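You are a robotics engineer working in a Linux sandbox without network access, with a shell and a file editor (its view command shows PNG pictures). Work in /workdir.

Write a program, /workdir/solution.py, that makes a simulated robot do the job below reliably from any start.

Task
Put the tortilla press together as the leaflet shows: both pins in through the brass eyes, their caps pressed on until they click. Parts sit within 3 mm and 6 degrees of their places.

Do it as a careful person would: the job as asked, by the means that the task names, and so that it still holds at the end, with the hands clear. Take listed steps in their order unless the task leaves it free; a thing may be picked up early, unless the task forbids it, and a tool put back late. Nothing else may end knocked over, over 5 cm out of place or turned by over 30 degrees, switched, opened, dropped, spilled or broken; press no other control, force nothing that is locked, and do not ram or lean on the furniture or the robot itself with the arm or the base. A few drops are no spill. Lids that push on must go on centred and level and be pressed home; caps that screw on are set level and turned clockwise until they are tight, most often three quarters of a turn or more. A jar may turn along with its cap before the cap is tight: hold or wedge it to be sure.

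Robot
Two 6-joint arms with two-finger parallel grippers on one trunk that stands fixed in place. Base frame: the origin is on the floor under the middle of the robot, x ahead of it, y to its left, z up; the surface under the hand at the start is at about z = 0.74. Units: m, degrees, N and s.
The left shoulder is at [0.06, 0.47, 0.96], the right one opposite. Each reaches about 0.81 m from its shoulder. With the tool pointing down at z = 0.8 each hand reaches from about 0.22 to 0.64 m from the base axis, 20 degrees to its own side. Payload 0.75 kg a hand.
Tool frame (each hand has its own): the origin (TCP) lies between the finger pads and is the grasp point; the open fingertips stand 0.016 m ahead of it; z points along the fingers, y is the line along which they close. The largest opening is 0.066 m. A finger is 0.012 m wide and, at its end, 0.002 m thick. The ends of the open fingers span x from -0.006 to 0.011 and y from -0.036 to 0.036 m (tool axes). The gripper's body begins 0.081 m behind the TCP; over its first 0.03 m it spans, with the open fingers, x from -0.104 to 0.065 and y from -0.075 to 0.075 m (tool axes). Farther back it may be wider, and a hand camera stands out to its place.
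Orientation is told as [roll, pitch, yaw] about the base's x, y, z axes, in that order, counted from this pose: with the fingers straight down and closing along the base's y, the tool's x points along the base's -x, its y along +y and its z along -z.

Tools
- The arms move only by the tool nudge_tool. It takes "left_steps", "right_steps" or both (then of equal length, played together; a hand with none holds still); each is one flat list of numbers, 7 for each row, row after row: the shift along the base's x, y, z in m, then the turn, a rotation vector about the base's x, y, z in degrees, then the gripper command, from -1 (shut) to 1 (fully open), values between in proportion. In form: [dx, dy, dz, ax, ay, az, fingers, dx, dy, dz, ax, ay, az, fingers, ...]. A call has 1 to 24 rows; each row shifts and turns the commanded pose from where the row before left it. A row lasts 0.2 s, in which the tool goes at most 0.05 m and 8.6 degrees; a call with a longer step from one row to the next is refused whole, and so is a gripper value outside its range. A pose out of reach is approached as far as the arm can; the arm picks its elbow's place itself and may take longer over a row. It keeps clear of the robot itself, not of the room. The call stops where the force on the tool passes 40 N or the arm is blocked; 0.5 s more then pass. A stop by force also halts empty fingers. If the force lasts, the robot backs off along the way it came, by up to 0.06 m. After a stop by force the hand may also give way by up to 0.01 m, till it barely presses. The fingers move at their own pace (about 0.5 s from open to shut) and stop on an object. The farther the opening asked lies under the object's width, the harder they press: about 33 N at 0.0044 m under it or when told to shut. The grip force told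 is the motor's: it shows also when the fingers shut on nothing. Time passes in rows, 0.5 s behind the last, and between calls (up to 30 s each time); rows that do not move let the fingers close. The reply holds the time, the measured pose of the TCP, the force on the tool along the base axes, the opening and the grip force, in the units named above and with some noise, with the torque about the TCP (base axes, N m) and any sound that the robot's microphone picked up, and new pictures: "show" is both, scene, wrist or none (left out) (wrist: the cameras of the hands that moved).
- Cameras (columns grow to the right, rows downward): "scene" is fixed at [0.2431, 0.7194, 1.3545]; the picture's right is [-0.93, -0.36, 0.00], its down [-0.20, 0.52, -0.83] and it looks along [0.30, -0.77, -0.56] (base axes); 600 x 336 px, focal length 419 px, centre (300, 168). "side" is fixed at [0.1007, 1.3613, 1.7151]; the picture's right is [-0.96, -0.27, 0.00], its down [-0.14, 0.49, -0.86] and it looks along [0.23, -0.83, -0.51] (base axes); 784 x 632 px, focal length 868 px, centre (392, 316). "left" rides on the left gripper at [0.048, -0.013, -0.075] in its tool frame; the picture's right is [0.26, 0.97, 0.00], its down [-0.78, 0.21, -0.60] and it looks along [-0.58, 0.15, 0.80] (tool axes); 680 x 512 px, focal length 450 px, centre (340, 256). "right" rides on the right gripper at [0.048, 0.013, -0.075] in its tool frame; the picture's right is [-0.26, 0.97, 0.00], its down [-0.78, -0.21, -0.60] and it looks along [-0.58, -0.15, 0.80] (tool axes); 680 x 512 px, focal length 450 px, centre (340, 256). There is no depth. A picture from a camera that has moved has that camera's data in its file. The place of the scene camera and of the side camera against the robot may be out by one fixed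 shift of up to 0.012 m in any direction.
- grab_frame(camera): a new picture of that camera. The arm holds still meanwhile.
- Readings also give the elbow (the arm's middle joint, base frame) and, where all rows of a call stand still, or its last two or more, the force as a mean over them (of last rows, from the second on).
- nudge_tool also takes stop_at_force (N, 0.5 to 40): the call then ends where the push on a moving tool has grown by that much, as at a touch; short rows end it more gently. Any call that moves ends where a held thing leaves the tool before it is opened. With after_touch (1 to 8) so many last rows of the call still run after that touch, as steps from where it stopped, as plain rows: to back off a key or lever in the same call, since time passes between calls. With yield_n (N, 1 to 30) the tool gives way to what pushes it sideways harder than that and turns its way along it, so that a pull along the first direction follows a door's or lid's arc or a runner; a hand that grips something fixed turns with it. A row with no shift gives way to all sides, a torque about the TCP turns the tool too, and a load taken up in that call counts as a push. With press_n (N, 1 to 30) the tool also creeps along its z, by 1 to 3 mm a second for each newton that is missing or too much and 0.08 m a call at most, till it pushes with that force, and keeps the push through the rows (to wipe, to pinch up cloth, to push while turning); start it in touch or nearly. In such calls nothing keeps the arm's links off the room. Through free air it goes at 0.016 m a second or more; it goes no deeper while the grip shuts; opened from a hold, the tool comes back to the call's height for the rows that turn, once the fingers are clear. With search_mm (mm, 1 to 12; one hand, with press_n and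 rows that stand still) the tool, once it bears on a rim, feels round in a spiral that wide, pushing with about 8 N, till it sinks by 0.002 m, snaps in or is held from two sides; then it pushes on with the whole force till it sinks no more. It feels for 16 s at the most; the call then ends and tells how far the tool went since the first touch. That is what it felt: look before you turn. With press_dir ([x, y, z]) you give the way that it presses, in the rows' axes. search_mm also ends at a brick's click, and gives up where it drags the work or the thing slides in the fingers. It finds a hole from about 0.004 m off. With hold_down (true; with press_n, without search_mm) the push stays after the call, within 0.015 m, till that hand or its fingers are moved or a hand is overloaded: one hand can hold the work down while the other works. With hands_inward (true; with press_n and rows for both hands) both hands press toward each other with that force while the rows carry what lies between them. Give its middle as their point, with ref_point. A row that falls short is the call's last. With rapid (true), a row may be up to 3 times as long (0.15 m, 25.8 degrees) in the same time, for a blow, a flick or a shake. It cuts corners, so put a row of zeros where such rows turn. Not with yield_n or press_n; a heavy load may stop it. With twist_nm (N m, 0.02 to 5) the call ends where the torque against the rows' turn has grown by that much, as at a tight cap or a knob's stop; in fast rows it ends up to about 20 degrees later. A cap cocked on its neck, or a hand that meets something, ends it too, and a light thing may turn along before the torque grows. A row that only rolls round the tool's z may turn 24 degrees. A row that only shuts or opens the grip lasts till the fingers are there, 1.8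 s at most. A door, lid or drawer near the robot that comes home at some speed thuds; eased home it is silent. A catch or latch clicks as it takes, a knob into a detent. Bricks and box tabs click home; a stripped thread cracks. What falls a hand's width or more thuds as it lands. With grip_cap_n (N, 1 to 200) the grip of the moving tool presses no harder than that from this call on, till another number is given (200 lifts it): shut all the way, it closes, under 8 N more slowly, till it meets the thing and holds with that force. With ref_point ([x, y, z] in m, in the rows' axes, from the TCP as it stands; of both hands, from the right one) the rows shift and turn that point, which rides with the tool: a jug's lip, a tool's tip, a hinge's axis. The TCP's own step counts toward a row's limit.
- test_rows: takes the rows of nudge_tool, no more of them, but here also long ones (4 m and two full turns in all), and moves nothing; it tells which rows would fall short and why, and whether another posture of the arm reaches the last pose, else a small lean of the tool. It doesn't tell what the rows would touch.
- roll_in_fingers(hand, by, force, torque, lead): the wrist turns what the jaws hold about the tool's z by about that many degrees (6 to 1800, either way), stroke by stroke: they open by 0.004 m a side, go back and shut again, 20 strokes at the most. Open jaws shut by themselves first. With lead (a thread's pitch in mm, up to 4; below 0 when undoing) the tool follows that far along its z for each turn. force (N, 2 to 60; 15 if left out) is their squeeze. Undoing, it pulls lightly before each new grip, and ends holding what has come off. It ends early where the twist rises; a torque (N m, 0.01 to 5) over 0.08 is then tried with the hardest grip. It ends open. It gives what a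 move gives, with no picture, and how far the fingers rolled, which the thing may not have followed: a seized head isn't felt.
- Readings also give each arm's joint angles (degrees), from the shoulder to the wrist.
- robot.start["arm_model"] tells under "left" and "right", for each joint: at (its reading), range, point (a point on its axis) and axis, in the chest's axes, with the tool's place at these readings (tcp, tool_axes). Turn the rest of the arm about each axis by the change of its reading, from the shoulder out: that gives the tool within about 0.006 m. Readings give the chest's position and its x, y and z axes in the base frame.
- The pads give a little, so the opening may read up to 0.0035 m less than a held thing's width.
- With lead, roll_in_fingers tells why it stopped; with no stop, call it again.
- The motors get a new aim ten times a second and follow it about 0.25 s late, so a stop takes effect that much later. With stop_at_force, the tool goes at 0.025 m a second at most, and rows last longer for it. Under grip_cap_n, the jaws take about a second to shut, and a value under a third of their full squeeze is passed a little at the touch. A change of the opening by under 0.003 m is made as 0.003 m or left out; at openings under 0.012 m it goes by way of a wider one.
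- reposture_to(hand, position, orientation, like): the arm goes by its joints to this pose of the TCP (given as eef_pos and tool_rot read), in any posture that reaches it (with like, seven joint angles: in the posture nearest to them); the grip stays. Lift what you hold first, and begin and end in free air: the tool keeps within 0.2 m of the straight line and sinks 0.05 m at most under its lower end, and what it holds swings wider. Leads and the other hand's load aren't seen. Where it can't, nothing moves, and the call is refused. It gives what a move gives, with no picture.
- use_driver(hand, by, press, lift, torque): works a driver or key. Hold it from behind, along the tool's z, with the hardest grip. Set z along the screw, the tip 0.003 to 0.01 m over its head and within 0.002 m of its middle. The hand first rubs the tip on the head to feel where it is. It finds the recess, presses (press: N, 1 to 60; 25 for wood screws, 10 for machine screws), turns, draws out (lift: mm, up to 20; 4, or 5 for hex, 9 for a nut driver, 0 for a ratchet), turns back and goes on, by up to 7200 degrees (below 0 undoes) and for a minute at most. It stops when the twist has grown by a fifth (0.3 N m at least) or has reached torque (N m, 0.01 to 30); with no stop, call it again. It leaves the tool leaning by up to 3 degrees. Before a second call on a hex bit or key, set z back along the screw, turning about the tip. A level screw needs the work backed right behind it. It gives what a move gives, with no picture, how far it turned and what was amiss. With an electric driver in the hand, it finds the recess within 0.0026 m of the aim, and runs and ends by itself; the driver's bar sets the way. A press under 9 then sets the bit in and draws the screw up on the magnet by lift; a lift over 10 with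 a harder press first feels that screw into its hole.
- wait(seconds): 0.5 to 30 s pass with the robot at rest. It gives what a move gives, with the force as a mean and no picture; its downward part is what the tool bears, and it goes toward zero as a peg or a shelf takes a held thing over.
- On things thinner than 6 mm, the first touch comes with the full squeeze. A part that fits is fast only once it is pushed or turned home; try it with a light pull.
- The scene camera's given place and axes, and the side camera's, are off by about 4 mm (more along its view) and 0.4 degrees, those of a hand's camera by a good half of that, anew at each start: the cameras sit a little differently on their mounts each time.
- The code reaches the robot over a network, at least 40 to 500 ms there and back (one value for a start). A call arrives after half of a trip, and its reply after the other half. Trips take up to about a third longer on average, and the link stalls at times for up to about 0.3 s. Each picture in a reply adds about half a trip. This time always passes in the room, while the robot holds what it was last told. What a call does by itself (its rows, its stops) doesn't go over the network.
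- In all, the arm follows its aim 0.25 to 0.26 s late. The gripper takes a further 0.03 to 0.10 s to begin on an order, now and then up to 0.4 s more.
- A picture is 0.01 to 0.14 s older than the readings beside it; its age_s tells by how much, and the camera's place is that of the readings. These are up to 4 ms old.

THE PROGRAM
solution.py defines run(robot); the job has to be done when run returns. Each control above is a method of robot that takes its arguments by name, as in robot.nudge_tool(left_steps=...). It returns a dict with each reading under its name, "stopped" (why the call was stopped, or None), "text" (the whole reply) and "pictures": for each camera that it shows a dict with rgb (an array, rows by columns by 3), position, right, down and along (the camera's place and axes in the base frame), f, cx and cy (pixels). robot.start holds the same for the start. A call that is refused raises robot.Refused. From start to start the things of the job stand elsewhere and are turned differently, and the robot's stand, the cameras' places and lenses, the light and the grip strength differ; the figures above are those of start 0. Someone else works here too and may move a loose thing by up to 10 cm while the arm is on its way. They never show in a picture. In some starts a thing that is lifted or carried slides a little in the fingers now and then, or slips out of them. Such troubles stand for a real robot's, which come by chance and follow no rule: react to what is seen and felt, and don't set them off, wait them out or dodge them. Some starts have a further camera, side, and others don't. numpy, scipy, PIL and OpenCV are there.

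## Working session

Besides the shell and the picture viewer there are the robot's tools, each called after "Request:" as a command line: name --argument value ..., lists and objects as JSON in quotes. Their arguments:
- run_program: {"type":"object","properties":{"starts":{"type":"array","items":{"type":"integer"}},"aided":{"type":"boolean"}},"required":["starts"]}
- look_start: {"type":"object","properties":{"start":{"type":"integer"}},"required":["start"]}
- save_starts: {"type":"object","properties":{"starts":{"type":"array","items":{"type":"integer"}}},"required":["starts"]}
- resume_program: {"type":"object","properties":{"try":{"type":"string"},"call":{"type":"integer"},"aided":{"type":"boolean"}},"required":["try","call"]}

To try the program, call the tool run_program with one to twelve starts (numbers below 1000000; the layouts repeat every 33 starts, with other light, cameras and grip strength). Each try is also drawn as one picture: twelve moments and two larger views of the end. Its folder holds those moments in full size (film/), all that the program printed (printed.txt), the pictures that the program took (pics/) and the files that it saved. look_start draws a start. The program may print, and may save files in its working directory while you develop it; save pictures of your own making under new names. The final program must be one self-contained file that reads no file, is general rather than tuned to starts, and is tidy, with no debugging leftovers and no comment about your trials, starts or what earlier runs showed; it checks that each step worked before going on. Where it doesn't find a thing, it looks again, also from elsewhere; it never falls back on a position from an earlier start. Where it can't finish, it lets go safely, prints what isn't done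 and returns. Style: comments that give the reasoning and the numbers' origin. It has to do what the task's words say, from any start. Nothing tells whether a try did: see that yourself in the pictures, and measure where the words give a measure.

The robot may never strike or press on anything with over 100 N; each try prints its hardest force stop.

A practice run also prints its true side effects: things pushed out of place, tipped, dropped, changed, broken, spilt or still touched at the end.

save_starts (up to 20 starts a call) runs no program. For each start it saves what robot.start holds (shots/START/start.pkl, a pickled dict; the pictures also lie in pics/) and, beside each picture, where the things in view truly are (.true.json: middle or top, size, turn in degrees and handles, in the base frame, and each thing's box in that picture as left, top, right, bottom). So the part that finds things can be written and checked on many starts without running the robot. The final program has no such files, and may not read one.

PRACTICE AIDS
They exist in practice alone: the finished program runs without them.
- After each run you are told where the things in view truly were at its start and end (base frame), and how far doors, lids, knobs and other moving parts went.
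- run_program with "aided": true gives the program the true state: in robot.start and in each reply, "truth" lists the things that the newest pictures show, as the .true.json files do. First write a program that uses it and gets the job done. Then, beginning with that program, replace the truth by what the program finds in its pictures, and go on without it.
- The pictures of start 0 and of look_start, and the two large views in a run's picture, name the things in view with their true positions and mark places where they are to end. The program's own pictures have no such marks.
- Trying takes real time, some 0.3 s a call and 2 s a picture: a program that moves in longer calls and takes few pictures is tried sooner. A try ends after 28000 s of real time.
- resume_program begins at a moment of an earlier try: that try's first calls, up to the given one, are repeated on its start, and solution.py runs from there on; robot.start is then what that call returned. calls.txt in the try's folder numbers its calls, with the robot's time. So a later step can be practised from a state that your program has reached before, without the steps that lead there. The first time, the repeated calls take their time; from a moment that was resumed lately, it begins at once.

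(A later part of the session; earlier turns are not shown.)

Request:
run_program --starts '[241,242,243,244,245,246,247,248,249,250,251,252]'

```text
start 241: the program ran to its end; ended at 1162 s after 602 calls; force stops 0; side effects: none; picture: runs/031_start241/film.png
truly, at the start (base frame, m): press base middle [0.48, -0.085, 0.805], turned -90.0 degrees; top plate middle [0.523, 0.148, 0.772], turned -108.0 degrees; brass wear block middle [0.582, -0.418, 0.766], turned 31.0 degrees; walnut lever middle [0.4, -0.253, 0.765], turned -82.0 degrees; red-headed pivot pin middle [0.48, -0.348, 0.762], turned 172.0 degrees; red-headed pivot pin middle [0.405, -0.348, 0.762], turned 172.0 degrees; red pin cap middle [0.335, 0.185, 0.762], turned 175.0 degrees; red pin cap middle [0.335, 0.095, 0.762], turned 175.0 degrees; grey prep board middle [0.455, -0.085, 0.752], turned -90.0 degrees
truly, at the end (base frame, m): press base middle [0.421, -0.005, 0.805], turned -91.0 degrees; top plate middle [0.436, -0.006, 0.797], turned -91.0 degrees; brass wear block middle [0.471, -0.007, 0.819], turned -91.0 degrees; walnut lever middle [0.44, -0.007, 0.846], turned -92.0 degrees; red-headed pivot pin middle [0.524, -0.011, 0.804], turned 179.0 degrees; red-headed pivot pin middle [0.321, -0.007, 0.845], turned -5.0 degrees; red pin cap middle [0.322, 0.038, 0.846], turned -3.0 degrees; red pin cap middle [0.525, 0.034, 0.804], turned 179.0 degrees; brown carton right bottom flap middle [0.365, 0.59, 0.744], turned to -0.0 degrees (shut 90.0, open 0.0); brown carton back bottom flap middle [0.361, 0.625, 0.751], turned to 0.0 degrees (shut 90.0, open 0.0); brown carton right wall middle [0.45, 0.59, 0.744], turned to 2.0 degrees (shut 90.0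, open 0.0); red tape gun middle [0.524, 0.419, 0.769], turned 10.0 degrees; brown carton back wall middle [0.45, 0.625, 0.751], turned to 178.0 degrees (shut 90.0, open 0.0)
truly, parts that move: brown carton right bottom flap turns from 90 (shut) to 0 (open) degrees: -0 at the start, -0 to -0 on the way, -0 at the end; brown carton back bottom flap turns from 90 (shut) to 0 (open) degrees: 0 at the start, 0 to 0 on the way, 0 at the end; brown carton right wall turns from 90 (shut) to 0 (open) degrees: 2 at the start, 2 to 2 on the way, 2 at the end; brown carton back wall turns from 90 (shut) to 0 (open) degrees: 178 at the start, 178 to 178 on the way, 178 at the end; brown carton back top flap turns from 90 (shut) to 0 (open) degrees: 0 at the start, 0 to 0 on the way, 0 at the end; brown carton right top flap turns from 90 (shut) to 0 (open) degrees: -0 at the start, -0 to -0 on the way, -0 at the end
The press is assembled.

start 242: the program ran to its end; ended at 1273 s after 627 calls; force stops 0; side effects: none; picture: runs/031_start242/film.png
truly, at the start (base frame, m): press base middle [0.556, -0.14, 0.805], turned 93.0 degrees; top plate middle [0.594, 0.132, 0.772], turned -17.0 degrees; brass wear block middle [0.621, -0.346, 0.766], turned 45.0 degrees; walnut lever middle [0.555, -0.271, 0.765], turned -92.0 degrees; red-headed pivot pin middle [0.572, -0.384, 0.762], turned 170.0 degrees; red-headed pivot pin middle [0.497, -0.381, 0.762], turned 170.0 degrees; red pin cap middle [0.448, 0.154, 0.762], turned 172.0 degrees; red pin cap middle [0.444, 0.064, 0.762], turned 172.0 degrees; grey prep board middle [0.557, -0.121, 0.752], turned -92.0 degrees
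truly, at the end (base frame, m): press base middle [0.462, -0.004, 0.804], turned 89.0 degrees; top plate middle [0.447, -0.003, 0.795], turned 90.0 degrees; brass wear block middle [0.412, -0.003, 0.816], turned 88.0 degrees; walnut lever middle [0.443, -0.004, 0.844], turned 89.0 degrees; red-headed pivot pin middle [0.562, -0.002, 0.846], turned 178.0 degrees; red-headed pivot pin middle [0.359, 0.001, 0.801], turned 173.0 degrees; red pin cap middle [0.359, -0.045, 0.801], turned 0.0 degrees; red pin cap middle [0.561, -0.047, 0.846], turned 177.0 degrees; brown carton back bottom flap middle [0.461, 0.625, 0.751], turned to 0.0 degrees (shut 90.0, open 0.0); brown carton right wall middle [0.55, 0.59, 0.744], turned to 2.0 degrees (shut 90.0, open 0.0)
truly, parts that move: brown carton back bottom flap turns from 90 (shut) to 0 (open) degrees: 0 at the start, 0 to 0 on the way, 0 at the end; brown carton right wall turns from 90 (shut) to 0 (open) degrees: 2 at the start, 2 to 2 on the way, 2 at the end; brown carton right bottom flap turns from 90 (shut) to 0 (open) degrees: -0 at the start, -0 to -0 on the way, -0 at the end; brown carton back top flap turns from 90 (shut) to 0 (open) degrees: 0 at the start, 0 to 0 on the way, 0 at the end; brown carton back wall turns from 90 (shut) to 0 (open) degrees: 178 at the start, 178 to 178 on the way, 178 at the end
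The press is assembled.

start 243: the program ran to its end; ended at 1138 s after 523 calls; force stops 0; side effects: none; picture: runs/031_start243/film.png
truly, at the start (base frame, m): press base middle [0.549, 0.063, 0.805], turned -90.0 degrees; top plate middle [0.562, 0.345, 0.772], turned 169.0 degrees; brass wear block middle [0.671, -0.228, 0.766], turned 77.0 degrees; walnut lever middle [0.38, -0.145, 0.765], turned 175.0 degrees; red-headed pivot pin middle [0.548, -0.2, 0.762], turned 172.0 degrees; red-headed pivot pin middle [0.473, -0.2, 0.762], turned 172.0 degrees; red pin cap middle [0.405, 0.333, 0.762], turned 174.0 degrees; red pin cap middle [0.405, 0.243, 0.762], turned 174.0 degrees; grey prep board middle [0.524, 0.063, 0.752], turned -90.0 degrees
truly, at the end (base frame, m): press base middle [0.41, 0.019, 0.804], turned -89.0 degrees; top plate middle [0.425, 0.018, 0.795], turned -88.0 degrees; brass wear block middle [0.46, 0.02, 0.818], turned -88.0 degrees; walnut lever middle [0.427, 0.019, 0.844], turned -89.0 degrees; red-headed pivot pin middle [0.309, 0.013, 0.841], turned -1.0 degrees; red pin cap middle [0.308, 0.058, 0.841], turned 1.0 degrees; red pin cap middle [0.511, 0.063, 0.805], turned -3.0 degrees
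truly, parts that move: brown carton back top flap turns from 90 (shut) to 0 (open) degrees: 0 at the start, 0 to 0 on the way, 0 at the end; brown carton back wall turns from 90 (shut) to 0 (open) degrees: 178 at the start, 178 to 178 on the way, 178 at the end; brown carton back bottom flap turns from 90 (shut) to 0 (open) degrees: 0 at the start, 0 to 0 on the way, 0 at the end; brown carton right bottom flap turns from 90 (shut) to 0 (open) degrees: -0 at the start, -0 to -0 on the way, -0 at the end
Trouble: stopped in row 16 (left hand): the held thing left the tool; the commanded pose is now the measured one.
Trouble: the block is not where it was.
The press is assembled.

start 244: the program ran to its end; ended at 1343 s after 581 calls; force stops 0; side effects: none; picture: runs/031_start244/film.png
truly, at the start (base frame, m): press base middle [0.489, -0.09, 0.805], turned -79.0 degrees; top plate middle [0.55, 0.14, 0.772], turned -90.0 degrees; brass wear block middle [0.7, -0.179, 0.76], turned -78.0 degrees; walnut lever middle [0.509, -0.235, 0.765], turned -90.0 degrees; red-headed pivot pin middle [0.53, -0.348, 0.762], turned 172.0 degrees; red-headed pivot pin middle [0.455, -0.348, 0.762], turned 172.0 degrees; red pin cap middle [0.385, 0.185, 0.762], turned 175.0 degrees; red pin cap middle [0.385, 0.095, 0.762], turned 175.0 degrees; grey prep board middle [0.505, -0.085, 0.752], turned -90.0 degrees
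truly, at the end (base frame, m): press base middle [0.422, -0.014, 0.804], turned -97.0 degrees; top plate middle [0.437, -0.015, 0.796], turned -97.0 degrees; brass wear block middle [0.471, -0.02, 0.818], turned -98.0 degrees; walnut lever middle [0.44, -0.016, 0.844], turned -97.0 degrees; red-headed pivot pin middle [0.523, -0.032, 0.805], turned -9.0 degrees; red-headed pivot pin middle [0.321, -0.005, 0.842], turned -92.0 degrees; red pin cap middle [0.327, 0.04, 0.842], turned 173.0 degrees; red pin cap middle [0.529, 0.013, 0.805], turned 173.0 degrees; red tape gun middle [0.574, 0.419, 0.769], turned 10.0 degrees
truly, parts that move: brown carton back wall turns from 90 (shut) to 0 (open) degrees: 178 at the start, 178 to 178 on the way, 178 at the end; brown carton right bottom flap turns from 90 (shut) to 0 (open) degrees: -0 at the start, -0 to -0 on the way, -0 at the end; brown carton back bottom flap turns from 90 (shut) to 0 (open) degrees: 0 at the start, 0 to 0 on the way, 0 at the end; brown carton right wall turns from 90 (shut) to 0 (open) degrees: 2 at the start, 2 to 2 on the way, 2 at the end; brown carton right top flap turns from 90 (shut) to 0 (open) degrees: -0 at the start, -0 to -0 on the way, -0 at the end
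Trouble: the lever has moved.
The press is assembled.

start 245: the program ran to its end; ended at 1527 s after 642 calls; force stops 0; side effects: none; picture: runs/031_start245/film.png
truly, at the start (base frame, m): press base middle [0.498, 0.035, 0.805], turned 90.0 degrees; top plate middle [0.518, 0.324, 0.772], turned -110.0 degrees; brass wear block middle [0.612, -0.275, 0.766], turned 11.0 degrees; walnut lever middle [0.479, -0.098, 0.765], turned -88.0 degrees; red-headed pivot pin middle [0.504, -0.21, 0.762], turned 174.0 degrees; red-headed pivot pin middle [0.429, -0.212, 0.762], turned 174.0 degrees; red pin cap middle [0.342, 0.318, 0.762], turned 176.0 degrees; red pin cap middle [0.345, 0.228, 0.762], turned 176.0 degrees; grey prep board middle [0.471, 0.052, 0.752], turned -88.0 degrees
truly, at the end (base frame, m): press base middle [0.419, -0.001, 0.805], turned 92.0 degrees; top plate middle [0.404, -0.001, 0.797], turned 92.0 degrees; brass wear block middle [0.369, -0.002, 0.819], turned -88.0 degrees; walnut lever middle [0.4, -0.001, 0.846], turned 92.0 degrees; red-headed pivot pin middle [0.519, 0.006, 0.845], turned -179.0 degrees; red-headed pivot pin middle [0.316, 0.0, 0.804], turned 4.0 degrees; red pin cap middle [0.52, -0.039, 0.845], turned -179.0 degrees; red pin cap middle [0.317, -0.045, 0.805], turned 4.0 degrees; red tape gun middle [0.524, 0.569, 0.769], turned 10.0 degrees
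truly, parts that move: brown carton right wall turns from 90 (shut) to 0 (open) degrees: 2 at the start, 2 to 2 on the way, 2 at the end; brown carton right bottom flap turns from 90 (shut) to 0 (open) degrees: -0 at the start, -0 to -0 on the way, -0 at the end; brown carton back top flap turns from 90 (shut) to 0 (open) degrees: 0 at the start, 0 to 0 on the way, 0 at the end; brown carton back wall turns from 90 (shut) to 0 (open) degrees: 178 at the start, 178 to 178 on the way, 178 at the end; brown carton back bottom flap turns from 90 (shut) to 0 (open) degrees: 0 at the start, 0 to 0 on the way, 0 at the end
Trouble: stopped in row 8 (left hand): the held thing left the tool; the commanded pose is now the measured one.
Trouble: stopped in row 9 (left hand): the held thing left the tool; the commanded pose is now the measured one.
The press is assembled.

start 246: the program ran to its end; ended at 1199 s after 567 calls; force stops 0; side effects: none; picture: runs/031_start246/film.png
truly, at the start (base frame, m): press base middle [0.499, 0.025, 0.805], turned 21.0 degrees; top plate middle [0.518, 0.335, 0.772], turned -167.0 degrees; brass wear block middle [0.529, -0.241, 0.766], turned -30.0 degrees; walnut lever middle [0.306, -0.173, 0.765], turned 168.0 degrees; red-headed pivot pin middle [0.48, -0.198, 0.762], turned 172.0 degrees; red-headed pivot pin middle [0.405, -0.198, 0.762], turned 172.0 degrees; red pin cap middle [0.335, 0.335, 0.762], turned 175.0 degrees; red pin cap middle [0.335, 0.245, 0.762], turned 175.0 degrees; grey prep board middle [0.455, 0.065, 0.752], turned -90.0 degrees; press leaflet middle [0.76, 0.073, 0.873], turned -95.0 degrees
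truly, at the end (base frame, m): press base middle [0.432, 0.02, 0.805], turned -84.0 degrees; top plate middle [0.447, 0.021, 0.797], turned -83.0 degrees; brass wear block middle [0.482, 0.026, 0.819], turned -83.0 degrees; walnut lever middle [0.451, 0.022, 0.846], turned -84.0 degrees; red-headed pivot pin middle [0.535, 0.028, 0.804], turned -174.0 degrees; red-headed pivot pin middle [0.333, 0.005, 0.845], turned -173.0 degrees; red pin cap middle [0.328, 0.05, 0.845], turned 6.0 degrees; red pin cap middle [0.53, 0.073, 0.804], turned -174.0 degrees; red tape gun middle [0.524, 0.569, 0.769], turned 10.0 degrees
truly, parts that move: brown carton right wall turns from 90 (shut) to 0 (open) degrees: 2 at the start, 2 to 2 on the way, 2 at the end; brown carton right bottom flap turns from 90 (shut) to 0 (open) degrees: -0 at the start, -0 to -0 on the way, -0 at the end; brown carton back top flap turns from 90 (shut) to 0 (open) degrees: 0 at the start, 0 to 0 on the way, 0 at the end; brown carton back wall turns from 90 (shut) to 0 (open) degrees: 178 at the start, 178 to 178 on the way, 178 at the end; brown carton back bottom flap turns from 90 (shut) to 0 (open) degrees: 0 at the start, 0 to 0 on the way, 0 at the end
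Trouble: stopped in row 7 (right hand): the held thing left the tool; the commanded pose is now the measured one.
Trouble: the block has slipped in the fingers.
The press is assembled.

start 247: the program ran to its end; ended at 1128 s after 561 calls; force stops 0; side effects: none; picture: runs/031_start247/film.png
truly, at the start (base frame, m): press base middle [0.489, 0.061, 0.805], turned -91.0 degrees; top plate middle [0.506, 0.292, 0.772], turned -179.0 degrees; brass wear block middle [0.604, -0.156, 0.766], turned -71.0 degrees; walnut lever middle [0.307, 0.103, 0.765], turned 1.0 degrees; red-headed pivot pin middle [0.486, -0.202, 0.762], turned 171.0 degrees; red-headed pivot pin middle [0.411, -0.201, 0.762], turned 171.0 degrees; red pin cap middle [0.347, 0.332, 0.762], turned 174.0 degrees; red pin cap middle [0.346, 0.242, 0.762], turned 174.0 degrees; grey prep board middle [0.464, 0.061, 0.752], turned -91.0 degrees; red tape gun middle [0.524, 0.569, 0.769], turned 10.0 degrees
truly, at the end (base frame, m): press base middle [0.428, 0.01, 0.805], turned -85.0 degrees; top plate middle [0.442, 0.01, 0.797], turned -84.0 degrees; brass wear block middle [0.477, 0.013, 0.819], turned 95.0 degrees; walnut lever middle [0.446, 0.013, 0.846], turned -85.0 degrees; red-headed pivot pin middle [0.53, 0.016, 0.804], turned -174.0 degrees; red-headed pivot pin middle [0.328, -0.003, 0.845], turned -172.0 degrees; red pin cap middle [0.324, 0.043, 0.846], turned 5.0 degrees; red pin cap middle [0.526, 0.061, 0.805], turned -170.0 degrees; red tape gun middle [0.524, 0.569, 0.769], turned 10.0 degrees
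truly, parts that move: brown carton right wall turns from 90 (shut) to 0 (open) degrees: 2 at the start, 2 to 2 on the way, 2 at the end; brown carton right bottom flap turns from 90 (shut) to 0 (open) degrees: -0 at the start, -0 to -0 on the way, -0 at the end; brown carton back bottom flap turns from 90 (shut) to 0 (open) degrees: 0 at the start, 0 to 0 on the way, 0 at the end; brown carton back wall turns from 90 (shut) to 0 (open) degrees: 178 at the start, 178 to 178 on the way, 178 at the end
Trouble: the block is not where it was.
Trouble: the block is not where it was.
Trouble: the block is not where it was.
The press is assembled.

start 248: the program ran to its end; ended at 1089 s after 514 calls; force stops 0; side effects: none; picture: runs/031_start248/film.png
truly, at the start (base frame, m): press base middle [0.53, 0.015, 0.805], turned -90.0 degrees; top plate middle [0.571, 0.249, 0.772], turned 142.0 degrees; brass wear block middle [0.604, -0.337, 0.754], turned -41.0 degrees; walnut lever middle [0.509, -0.135, 0.765], turned -90.0 degrees; red-headed pivot pin middle [0.53, -0.248, 0.762], turned 172.0 degrees; red-headed pivot pin middle [0.455, -0.248, 0.762], turned 172.0 degrees; red pin cap middle [0.385, 0.285, 0.762], turned 175.0 degrees; red pin cap middle [0.385, 0.195, 0.762], turned 175.0 degrees; grey prep board middle [0.505, 0.015, 0.752], turned -90.0 degrees
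truly, at the end (base frame, m): press base middle [0.423, 0.005, 0.804], turned -91.0 degrees; top plate middle [0.438, 0.003, 0.796], turned -91.0 degrees; brass wear block middle [0.473, 0.002, 0.818], turned -91.0 degrees; walnut lever middle [0.441, 0.003, 0.844], turned -92.0 degrees; red-headed pivot pin middle [0.526, -0.001, 0.805], turned 179.0 degrees; red-headed pivot pin middle [0.322, 0.003, 0.842], turned -178.0 degrees; red pin cap middle [0.323, 0.048, 0.842], turned -2.0 degrees; red pin cap middle [0.527, 0.044, 0.805], turned 179.0 degrees; brown carton right bottom flap middle [0.415, 0.69, 0.744], turned to -0.0 degrees (shut 90.0, open 0.0); red tape gun middle [0.574, 0.519, 0.769], turned 10.0 degrees
truly, parts that move: brown carton right bottom flap turns from 90 (shut) to 0 (open) degrees: -0 at the start, -0 to -0 on the way, -0 at the end; brown carton back bottom flap turns from 90 (shut) to 0 (open) degrees: 0 at the start, 0 to 0 on the way, 0 at the end; brown carton right wall turns from 90 (shut) to 0 (open) degrees: 2 at the start, 2 to 2 on the way, 2 at the end; brown carton back wall turns from 90 (shut) to 0 (open) degrees: 178 at the start, 178 to 178 on the way, 178 at the end
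Trouble: stopped in row 11 (left hand): the held thing left the tool; the commanded pose is now the measured one.
The press is assembled.

start 249: the program ran to its end; ended at 1142 s after 538 calls; force stops 0; side effects: none; picture: runs/031_start249/film.png
truly, at the start (base frame, m): press base middle [0.417, 0.045, 0.805], turned -90.0 degrees; top plate middle [0.474, 0.317, 0.772], turned -17.0 degrees; brass wear block middle [0.493, -0.224, 0.766], turned 86.0 degrees; walnut lever middle [0.396, -0.105, 0.765], turned -90.0 degrees; red-headed pivot pin middle [0.417, -0.218, 0.762], turned 172.0 degrees; red-headed pivot pin middle [0.342, -0.218, 0.762], turned 172.0 degrees; red pin cap middle [0.271, 0.315, 0.762], turned 175.0 degrees; red pin cap middle [0.271, 0.225, 0.762], turned 175.0 degrees; grey prep board middle [0.392, 0.045, 0.752], turned -90.0 degrees; press leaflet middle [0.721, 0.027, 0.873], turned -85.0 degrees
truly, at the end (base frame, m): press base middle [0.429, 0.006, 0.805], turned -88.0 degrees; top plate middle [0.444, 0.006, 0.797], turned -88.0 degrees; brass wear block middle [0.479, 0.007, 0.819], turned 92.0 degrees; walnut lever middle [0.448, 0.007, 0.846], turned -88.0 degrees; red-headed pivot pin middle [0.532, 0.006, 0.804], turned -178.0 degrees; red-headed pivot pin middle [0.33, -0.002, 0.845], turned -177.0 degrees; red pin cap middle [0.328, 0.043, 0.845], turned -177.0 degrees; red pin cap middle [0.53, 0.051, 0.804], turned -178.0 degrees; red tape gun middle [0.474, 0.569, 0.769], turned 10.0 degrees
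truly, parts that move: brown carton right wall turns from 90 (shut) to 0 (open) degrees: 2 at the start, 2 to 2 on the way, 2 at the end; brown carton right bottom flap turns from 90 (shut) to 0 (open) degrees: -0 at the start, -0 to -0 on the way, -0 at the end; brown carton back bottom flap turns from 90 (shut) to 0 (open) degrees: 0 at the start, 0 to 0 on the way, 0 at the end
Trouble: stopped in row 9 (right hand): the held thing left the tool; the commanded pose is now the measured one.
The press is assembled.

start 250: the program ran to its end; ended at 865 s after 476 calls; force stops 0; side effects: none; picture: runs/031_start250/film.png
truly, at the start (base frame, m): press base middle [0.43, 0.015, 0.805], turned -90.0 degrees; top plate middle [0.459, 0.27, 0.772], turned -112.0 degrees; brass wear block middle [0.578, -0.168, 0.754], turned 90.0 degrees; walnut lever middle [0.409, -0.135, 0.765], turned -90.0 degrees; red-headed pivot pin middle [0.43, -0.248, 0.762], turned 172.0 degrees; red-headed pivot pin middle [0.355, -0.248, 0.762], turned 172.0 degrees; red pin cap middle [0.285, 0.285, 0.762], turned 175.0 degrees; red pin cap middle [0.285, 0.195, 0.762], turned 175.0 degrees; grey prep board middle [0.405, 0.015, 0.752], turned -90.0 degrees; press leaflet middle [0.722, -0.061, 0.873], turned -90.0 degrees
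truly, at the end (base frame, m): press base middle [0.431, 0.017, 0.805], turned -90.0 degrees; top plate middle [0.447, 0.017, 0.797], turned -90.0 degrees; brass wear block middle [0.482, 0.018, 0.819], turned 89.0 degrees; walnut lever middle [0.45, 0.016, 0.846], turned -90.0 degrees; red-headed pivot pin middle [0.332, 0.013, 0.846], turned -31.0 degrees; red pin cap middle [0.332, 0.058, 0.846], turned -6.0 degrees; red pin cap middle [0.534, 0.059, 0.804], turned -180.0 degrees; red tape gun middle [0.474, 0.519, 0.769], turned 10.0 degrees; brown carton right bottom flap middle [0.315, 0.69, 0.744], turned to -0.0 degrees (shut 90.0, open 0.0); brown carton right wall middle [0.4, 0.69, 0.744], turned to 2.0 degrees (shut 90.0, open 0.0); brown carton back bottom flap middle [0.311, 0.725, 0.751], turned to 0.0 degrees (shut 90.0, open 0.0)
truly, parts that move: brown carton right bottom flap turns from 90 (shut) to 0 (open) degrees: -0 at the start, -0 to -0 on the way, -0 at the end; brown carton right wall turns from 90 (shut) to 0 (open) degrees: 2 at the start, 2 to 2 on the way, 2 at the end; brown carton back bottom flap turns from 90 (shut) to 0 (open) degrees: 0 at the start, 0 to 0 on the way, 0 at the end; brown carton back top flap turns from 90 (shut) to 0 (open) degrees: 0 at the start, 0 to 0 on the way, 0 at the end; brown carton back wall turns from 90 (shut) to 0 (open) degrees: 178 at the start, 178 to 178 on the way, 178 at the end
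The press is assembled.

start 251: the program ran to its end; ended at 1001 s after 518 calls; force stops 0; side effects: none; picture: runs/031_start251/film.png
truly, at the start (base frame, m): press base middle [0.52, 0.059, 0.805], turned -90.0 degrees; top plate middle [0.531, 0.318, 0.772], turned -85.0 degrees; brass wear block middle [0.568, -0.242, 0.766], turned -23.0 degrees; walnut lever middle [0.34, 0.068, 0.765], turned -8.0 degrees; red-headed pivot pin middle [0.521, -0.203, 0.762], turned 172.0 degrees; red-headed pivot pin middle [0.446, -0.203, 0.762], turned 172.0 degrees; red pin cap middle [0.374, 0.329, 0.762], turned 175.0 degrees; red pin cap middle [0.375, 0.239, 0.762], turned 175.0 degrees; grey prep board middle [0.495, 0.059, 0.752], turned -90.0 degrees
truly, at the end (base frame, m): press base middle [0.417, -0.002, 0.804], turned -91.0 degrees; top plate middle [0.432, -0.003, 0.796], turned -90.0 degrees; brass wear block middle [0.467, -0.003, 0.818], turned -89.0 degrees; walnut lever middle [0.435, -0.002, 0.844], turned -90.0 degrees; red-headed pivot pin middle [0.52, -0.007, 0.804], turned 180.0 degrees; red-headed pivot pin middle [0.316, -0.005, 0.842], turned 180.0 degrees; red pin cap middle [0.316, 0.041, 0.842], turned 0.0 degrees; red pin cap middle [0.52, 0.038, 0.804], turned 179.0 degrees
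truly, parts that move: brown carton right wall turns from 90 (shut) to 0 (open) degrees: 2 at the start, 2 to 2 on the way, 2 at the end; brown carton right top flap turns from 90 (shut) to 0 (open) degrees: -0 at the start, -0 to -0 on the way, -0 at the end; brown carton right bottom flap turns from 90 (shut) to 0 (open) degrees: -0 at the start, -0 to -0 on the way, -0 at the end; brown carton back bottom flap turns from 90 (shut) to 0 (open) degrees: 0 at the start, 0 to 0 on the way, 0 at the end; brown carton back wall turns from 90 (shut) to 0 (open) degrees: 178 at the start, 178 to 178 on the way, 178 at the end
The press is assembled.

start 252: the program ran to its end; ended at 1177 s after 558 calls; force stops 0; side effects: none; picture: runs/031_start252/film.png
truly, at the start (base frame, m): press base middle [0.493, -0.087, 0.805], turned -94.0 degrees; top plate middle [0.525, 0.161, 0.772], turned -11.0 degrees; brass wear block middle [0.638, -0.385, 0.752], turned 30.0 degrees; walnut lever middle [0.319, -0.386, 0.765], turned -175.0 degrees; red-headed pivot pin middle [0.472, -0.349, 0.762], turned 171.0 degrees; red-headed pivot pin middle [0.397, -0.349, 0.762], turned 171.0 degrees; red pin cap middle [0.332, 0.185, 0.762], turned 174.0 degrees; red pin cap middle [0.331, 0.095, 0.762], turned 174.0 degrees; grey prep board middle [0.45, -0.086, 0.752], turned -91.0 degrees
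truly, at the end (base frame, m): press base middle [0.421, -0.025, 0.805], turned -87.0 degrees; top plate middle [0.436, -0.023, 0.797], turned -88.0 degrees; brass wear block middle [0.471, -0.021, 0.819], turned 92.0 degrees; walnut lever middle [0.44, -0.024, 0.846], turned -87.0 degrees; red-headed pivot pin middle [0.524, -0.023, 0.804], turned 3.0 degrees; red-headed pivot pin middle [0.321, -0.033, 0.845], turned -175.0 degrees; red pin cap middle [0.319, 0.012, 0.845], turned -2.0 degrees; red pin cap middle [0.521, 0.022, 0.804], turned 15.0 degrees; brown carton right bottom flap middle [0.365, 0.59, 0.744], turned to -0.0 degrees (shut 90.0, open 0.0); brown carton back bottom flap middle [0.361, 0.625, 0.751], turned to 0.0 degrees (shut 90.0, open 0.0); red tape gun middle [0.524, 0.419, 0.769], turned 10.0 degrees; brown carton back wall middle [0.45, 0.625, 0.751], turned to 178.0 degrees (shut 90.0, open 0.0); brown carton back top flap middle [0.539, 0.625, 0.751], turned to 0.0 degrees (shut 90.0, open 0.0)
truly, parts that move: brown carton right bottom flap turns from 90 (shut) to 0 (open) degrees: -0 at the start, -0 to -0 on the way, -0 at the end; brown carton back bottom flap turns from 90 (shut) to 0 (open) degrees: 0 at the start, 0 to 0 on the way, 0 at the end; brown carton back wall turns from 90 (shut) to 0 (open) degrees: 178 at the start, 178 to 178 on the way, 178 at the end; brown carton back top flap turns from 90 (shut) to 0 (open) degrees: 0 at the start, 0 to 0 on the way, 0 at the end; brown carton right top flap turns from 90 (shut) to 0 (open) degrees: -0 at the start, -0 to -0 on the way, -0 at the end; brown carton right wall turns from 90 (shut) to 0 (open) degrees: 2 at the start, 2 to 2 on the way, 2 at the end
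Trouble: stopped in row 17 (left hand): the held thing left the tool; the commanded pose is now the measured one.
The press is assembled.
```

```bash
cd /workdir && cat > tmp/chk.py <<'EOF'
import numpy as np,cv2,glob
# base(x,y,yaw) plate block lever (x,y,yaw) hinge pin, lever pin, hinge cap, lever cap
D={241:[(421,-5,-91),(436,-6,-91),(471,-7,-91),(440,-7,-92),(524,-11),(321,-7),(525,34),(322,38)],
242:[(462,-4,89),(447,-3,90),(412,-3,88),(443,-4,89),(359,1),(562,-2),(359,-45),(561,-47)],
243:[(410,19,-89),(425,18,-88),(460,20,-88),(427,19,-89),None,(309,13),(511,63),(308,58)],
244:[(422,-14,-97),(437,-15,-97),(471,-20,-98),(440,-16,-97),(523,-32),(321,-5),(529,13),(327,40)],
245:[(419,-1,92),(404,-1,92),(369,-2,-88),(400,-1,92),(316,0),(519,6),(317,-45),(520,-39)],
246:[(432,20,-84),(447,21,-83),(482,26,-83),(451,22,-84),(535,28),(333,5),(530,73),(328,50)],
247:[(428,10,-85),(442,10,-84),(477,13,95),(446,13,-85),(530,16),(328,-3),(526,61),(324,43)],
248:[(423,5,-91),(438,3,-91),(473,2,-91),(441,3,-92),(526,-1),(322,3),(527,44),(323,48)],
249:[(429,6,-88),(444,6,-88),(479,7,92),(448,7,-88),(532,6),(330,-2),(530,51),(328,43)],
250:[(431,17,-90),(447,17,-90),(482,18,89),(450,16,-90),None,(332,13),(534,59),(332,58)],
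251:[(417,-2,-91),(432,-3,-90),(467,-3,-89),(435,-2,-90),(520,-7),(316,-5),(520,38),(316,41)],
252:[(421,-25,-87),(436,-23,-88),(471,-21,92),(440,-24,-87),(524,-23),(321,-33),(521,22),(319,12)]}
W=[(0,15),(0,50.5),(0,18.5),(4,104),(4,-100),(-41.5,104),(-41.5,-100)]
for s,(b,*P) in D.items():
    a=np.radians(b[2]);R=np.array([[np.cos(a),np.sin(a)],[-np.sin(a),np.cos(a)]])
    print(s,[None if p is None else round(float(np.linalg.norm(R@(np.array(p[:2])-b[:2])-w)),1) for p,w in zip(P,W)],'deg',[(p[2]-b[2]+90)%180-90 for p in P[:3]])
rows=[np.hstack([cv2.resize(cv2.imread(f),(544,410)) for f in sorted(glob.glob(f'runs/031_start{s}/pics/*.png'))[-2:]]) for s in (243,250)]
cv2.imwrite('tmp/end031.png',(255*(np.vstack(rows)/255)**.7).astype(np.uint8))
EOF
python3 tmp/chk.py; cmp solution.py runs/031_start252/solution.py && echo "final file = tested file"
```

```text
241 [0.7, 1.2, 1.8, 0.9, 0.3, 1.0, 0.4] deg [0, 0, -1]
242 [0.7, 0.5, 0.6, 1.2, 0.3, 2.2, 0.4] deg [1, -1, 0]
243 [1.3, 0.5, 1.5, None, 1.1, 2.4, 1.5] deg [1, 1, 0]
244 [0.8, 1.1, 0.4, 2.2, 1.5, 2.0, 1.0] deg [0, -1, 0]
245 [0.5, 0.9, 0.8, 1.2, 0.5, 1.2, 0.4] deg [0, 0, 0]
246 [0.6, 0.8, 0.6, 1.4, 0.6, 1.4, 0.8] deg [1, 1, 0]
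247 [1.6, 1.9, 1.5, 2.2, 0.8, 2.1, 0.9] deg [1, 0, 0]
248 [1.7, 2.2, 1.7, 0.9, 1.0, 1.0, 0.8] deg [0, 0, -1]
249 [0.5, 0.9, 0.6, 1.1, 0.9, 1.5, 1.1] deg [0, 0, 0]
250 [1.0, 1.1, 1.1, None, 1.0, 1.1, 1.1] deg [0, -1, 0]
251 [0.7, 0.5, 0.6, 1.2, 1.2, 1.7, 1.8] deg [1, 2, 1]
252 [1.2, 1.4, 0.5, 1.2, 1.3, 1.7, 0.8] deg [-1, -1, 0]
final file = tested file
```

View /workdir/tmp/end031.png

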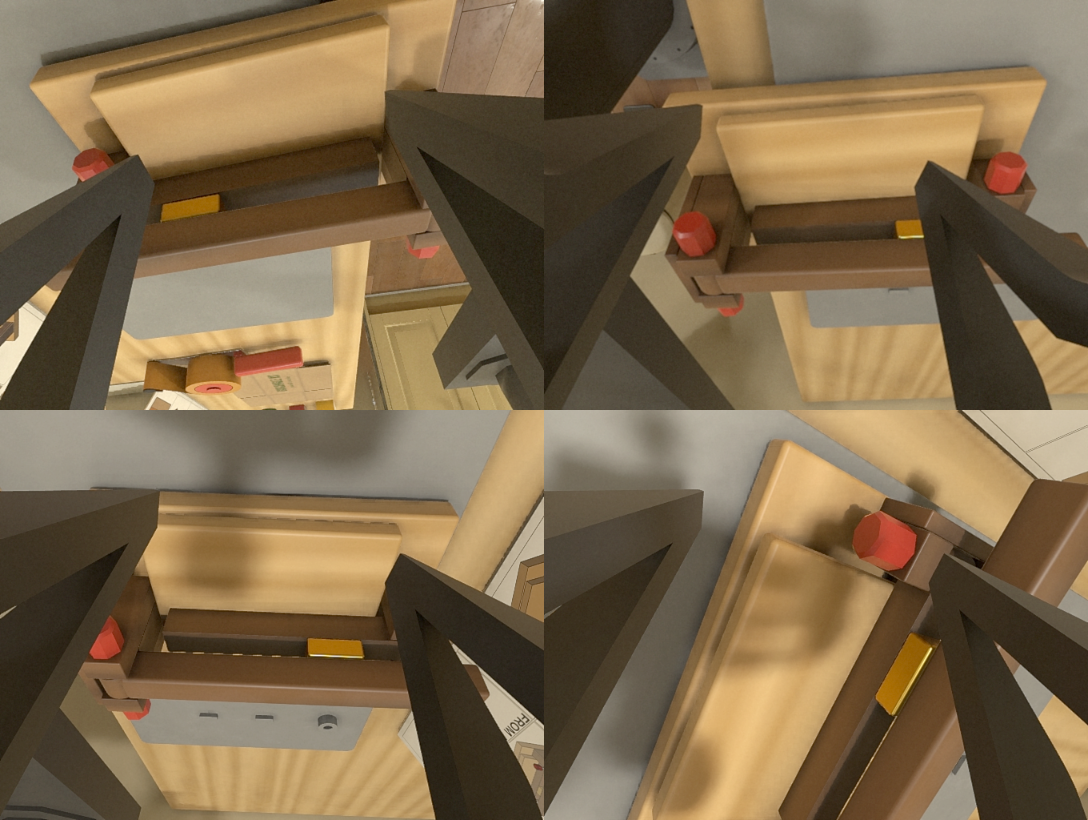

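```bash
cd /workdir && python3 -c "
import cv2,glob,numpy as np
im=np.hstack([cv2.resize(cv2.imread(f),(544,410)) for f in sorted(glob.glob('runs/031_start250/pics/*.png'))[-4:-2]])
cv2.imwrite('tmp/end031b.png',(255*(im/255)**.7).astype(np.uint8))"
```

```text
(no output)
```

View /workdir/tmp/end031b.png

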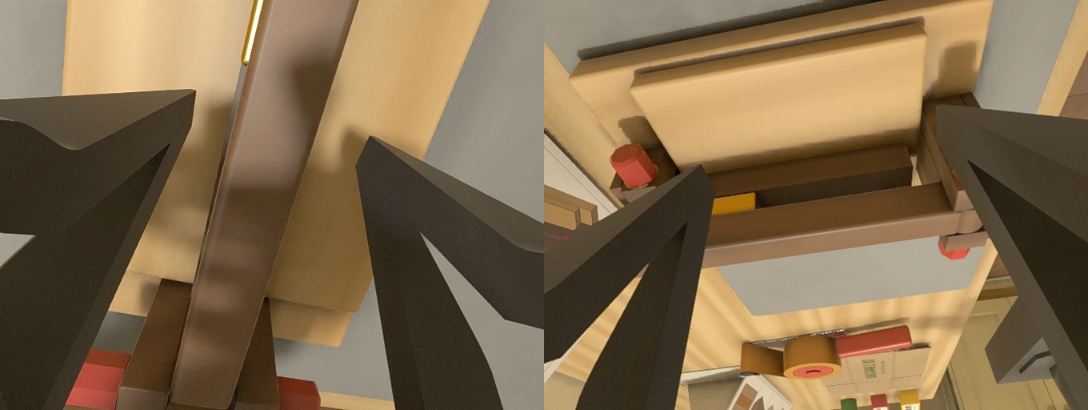

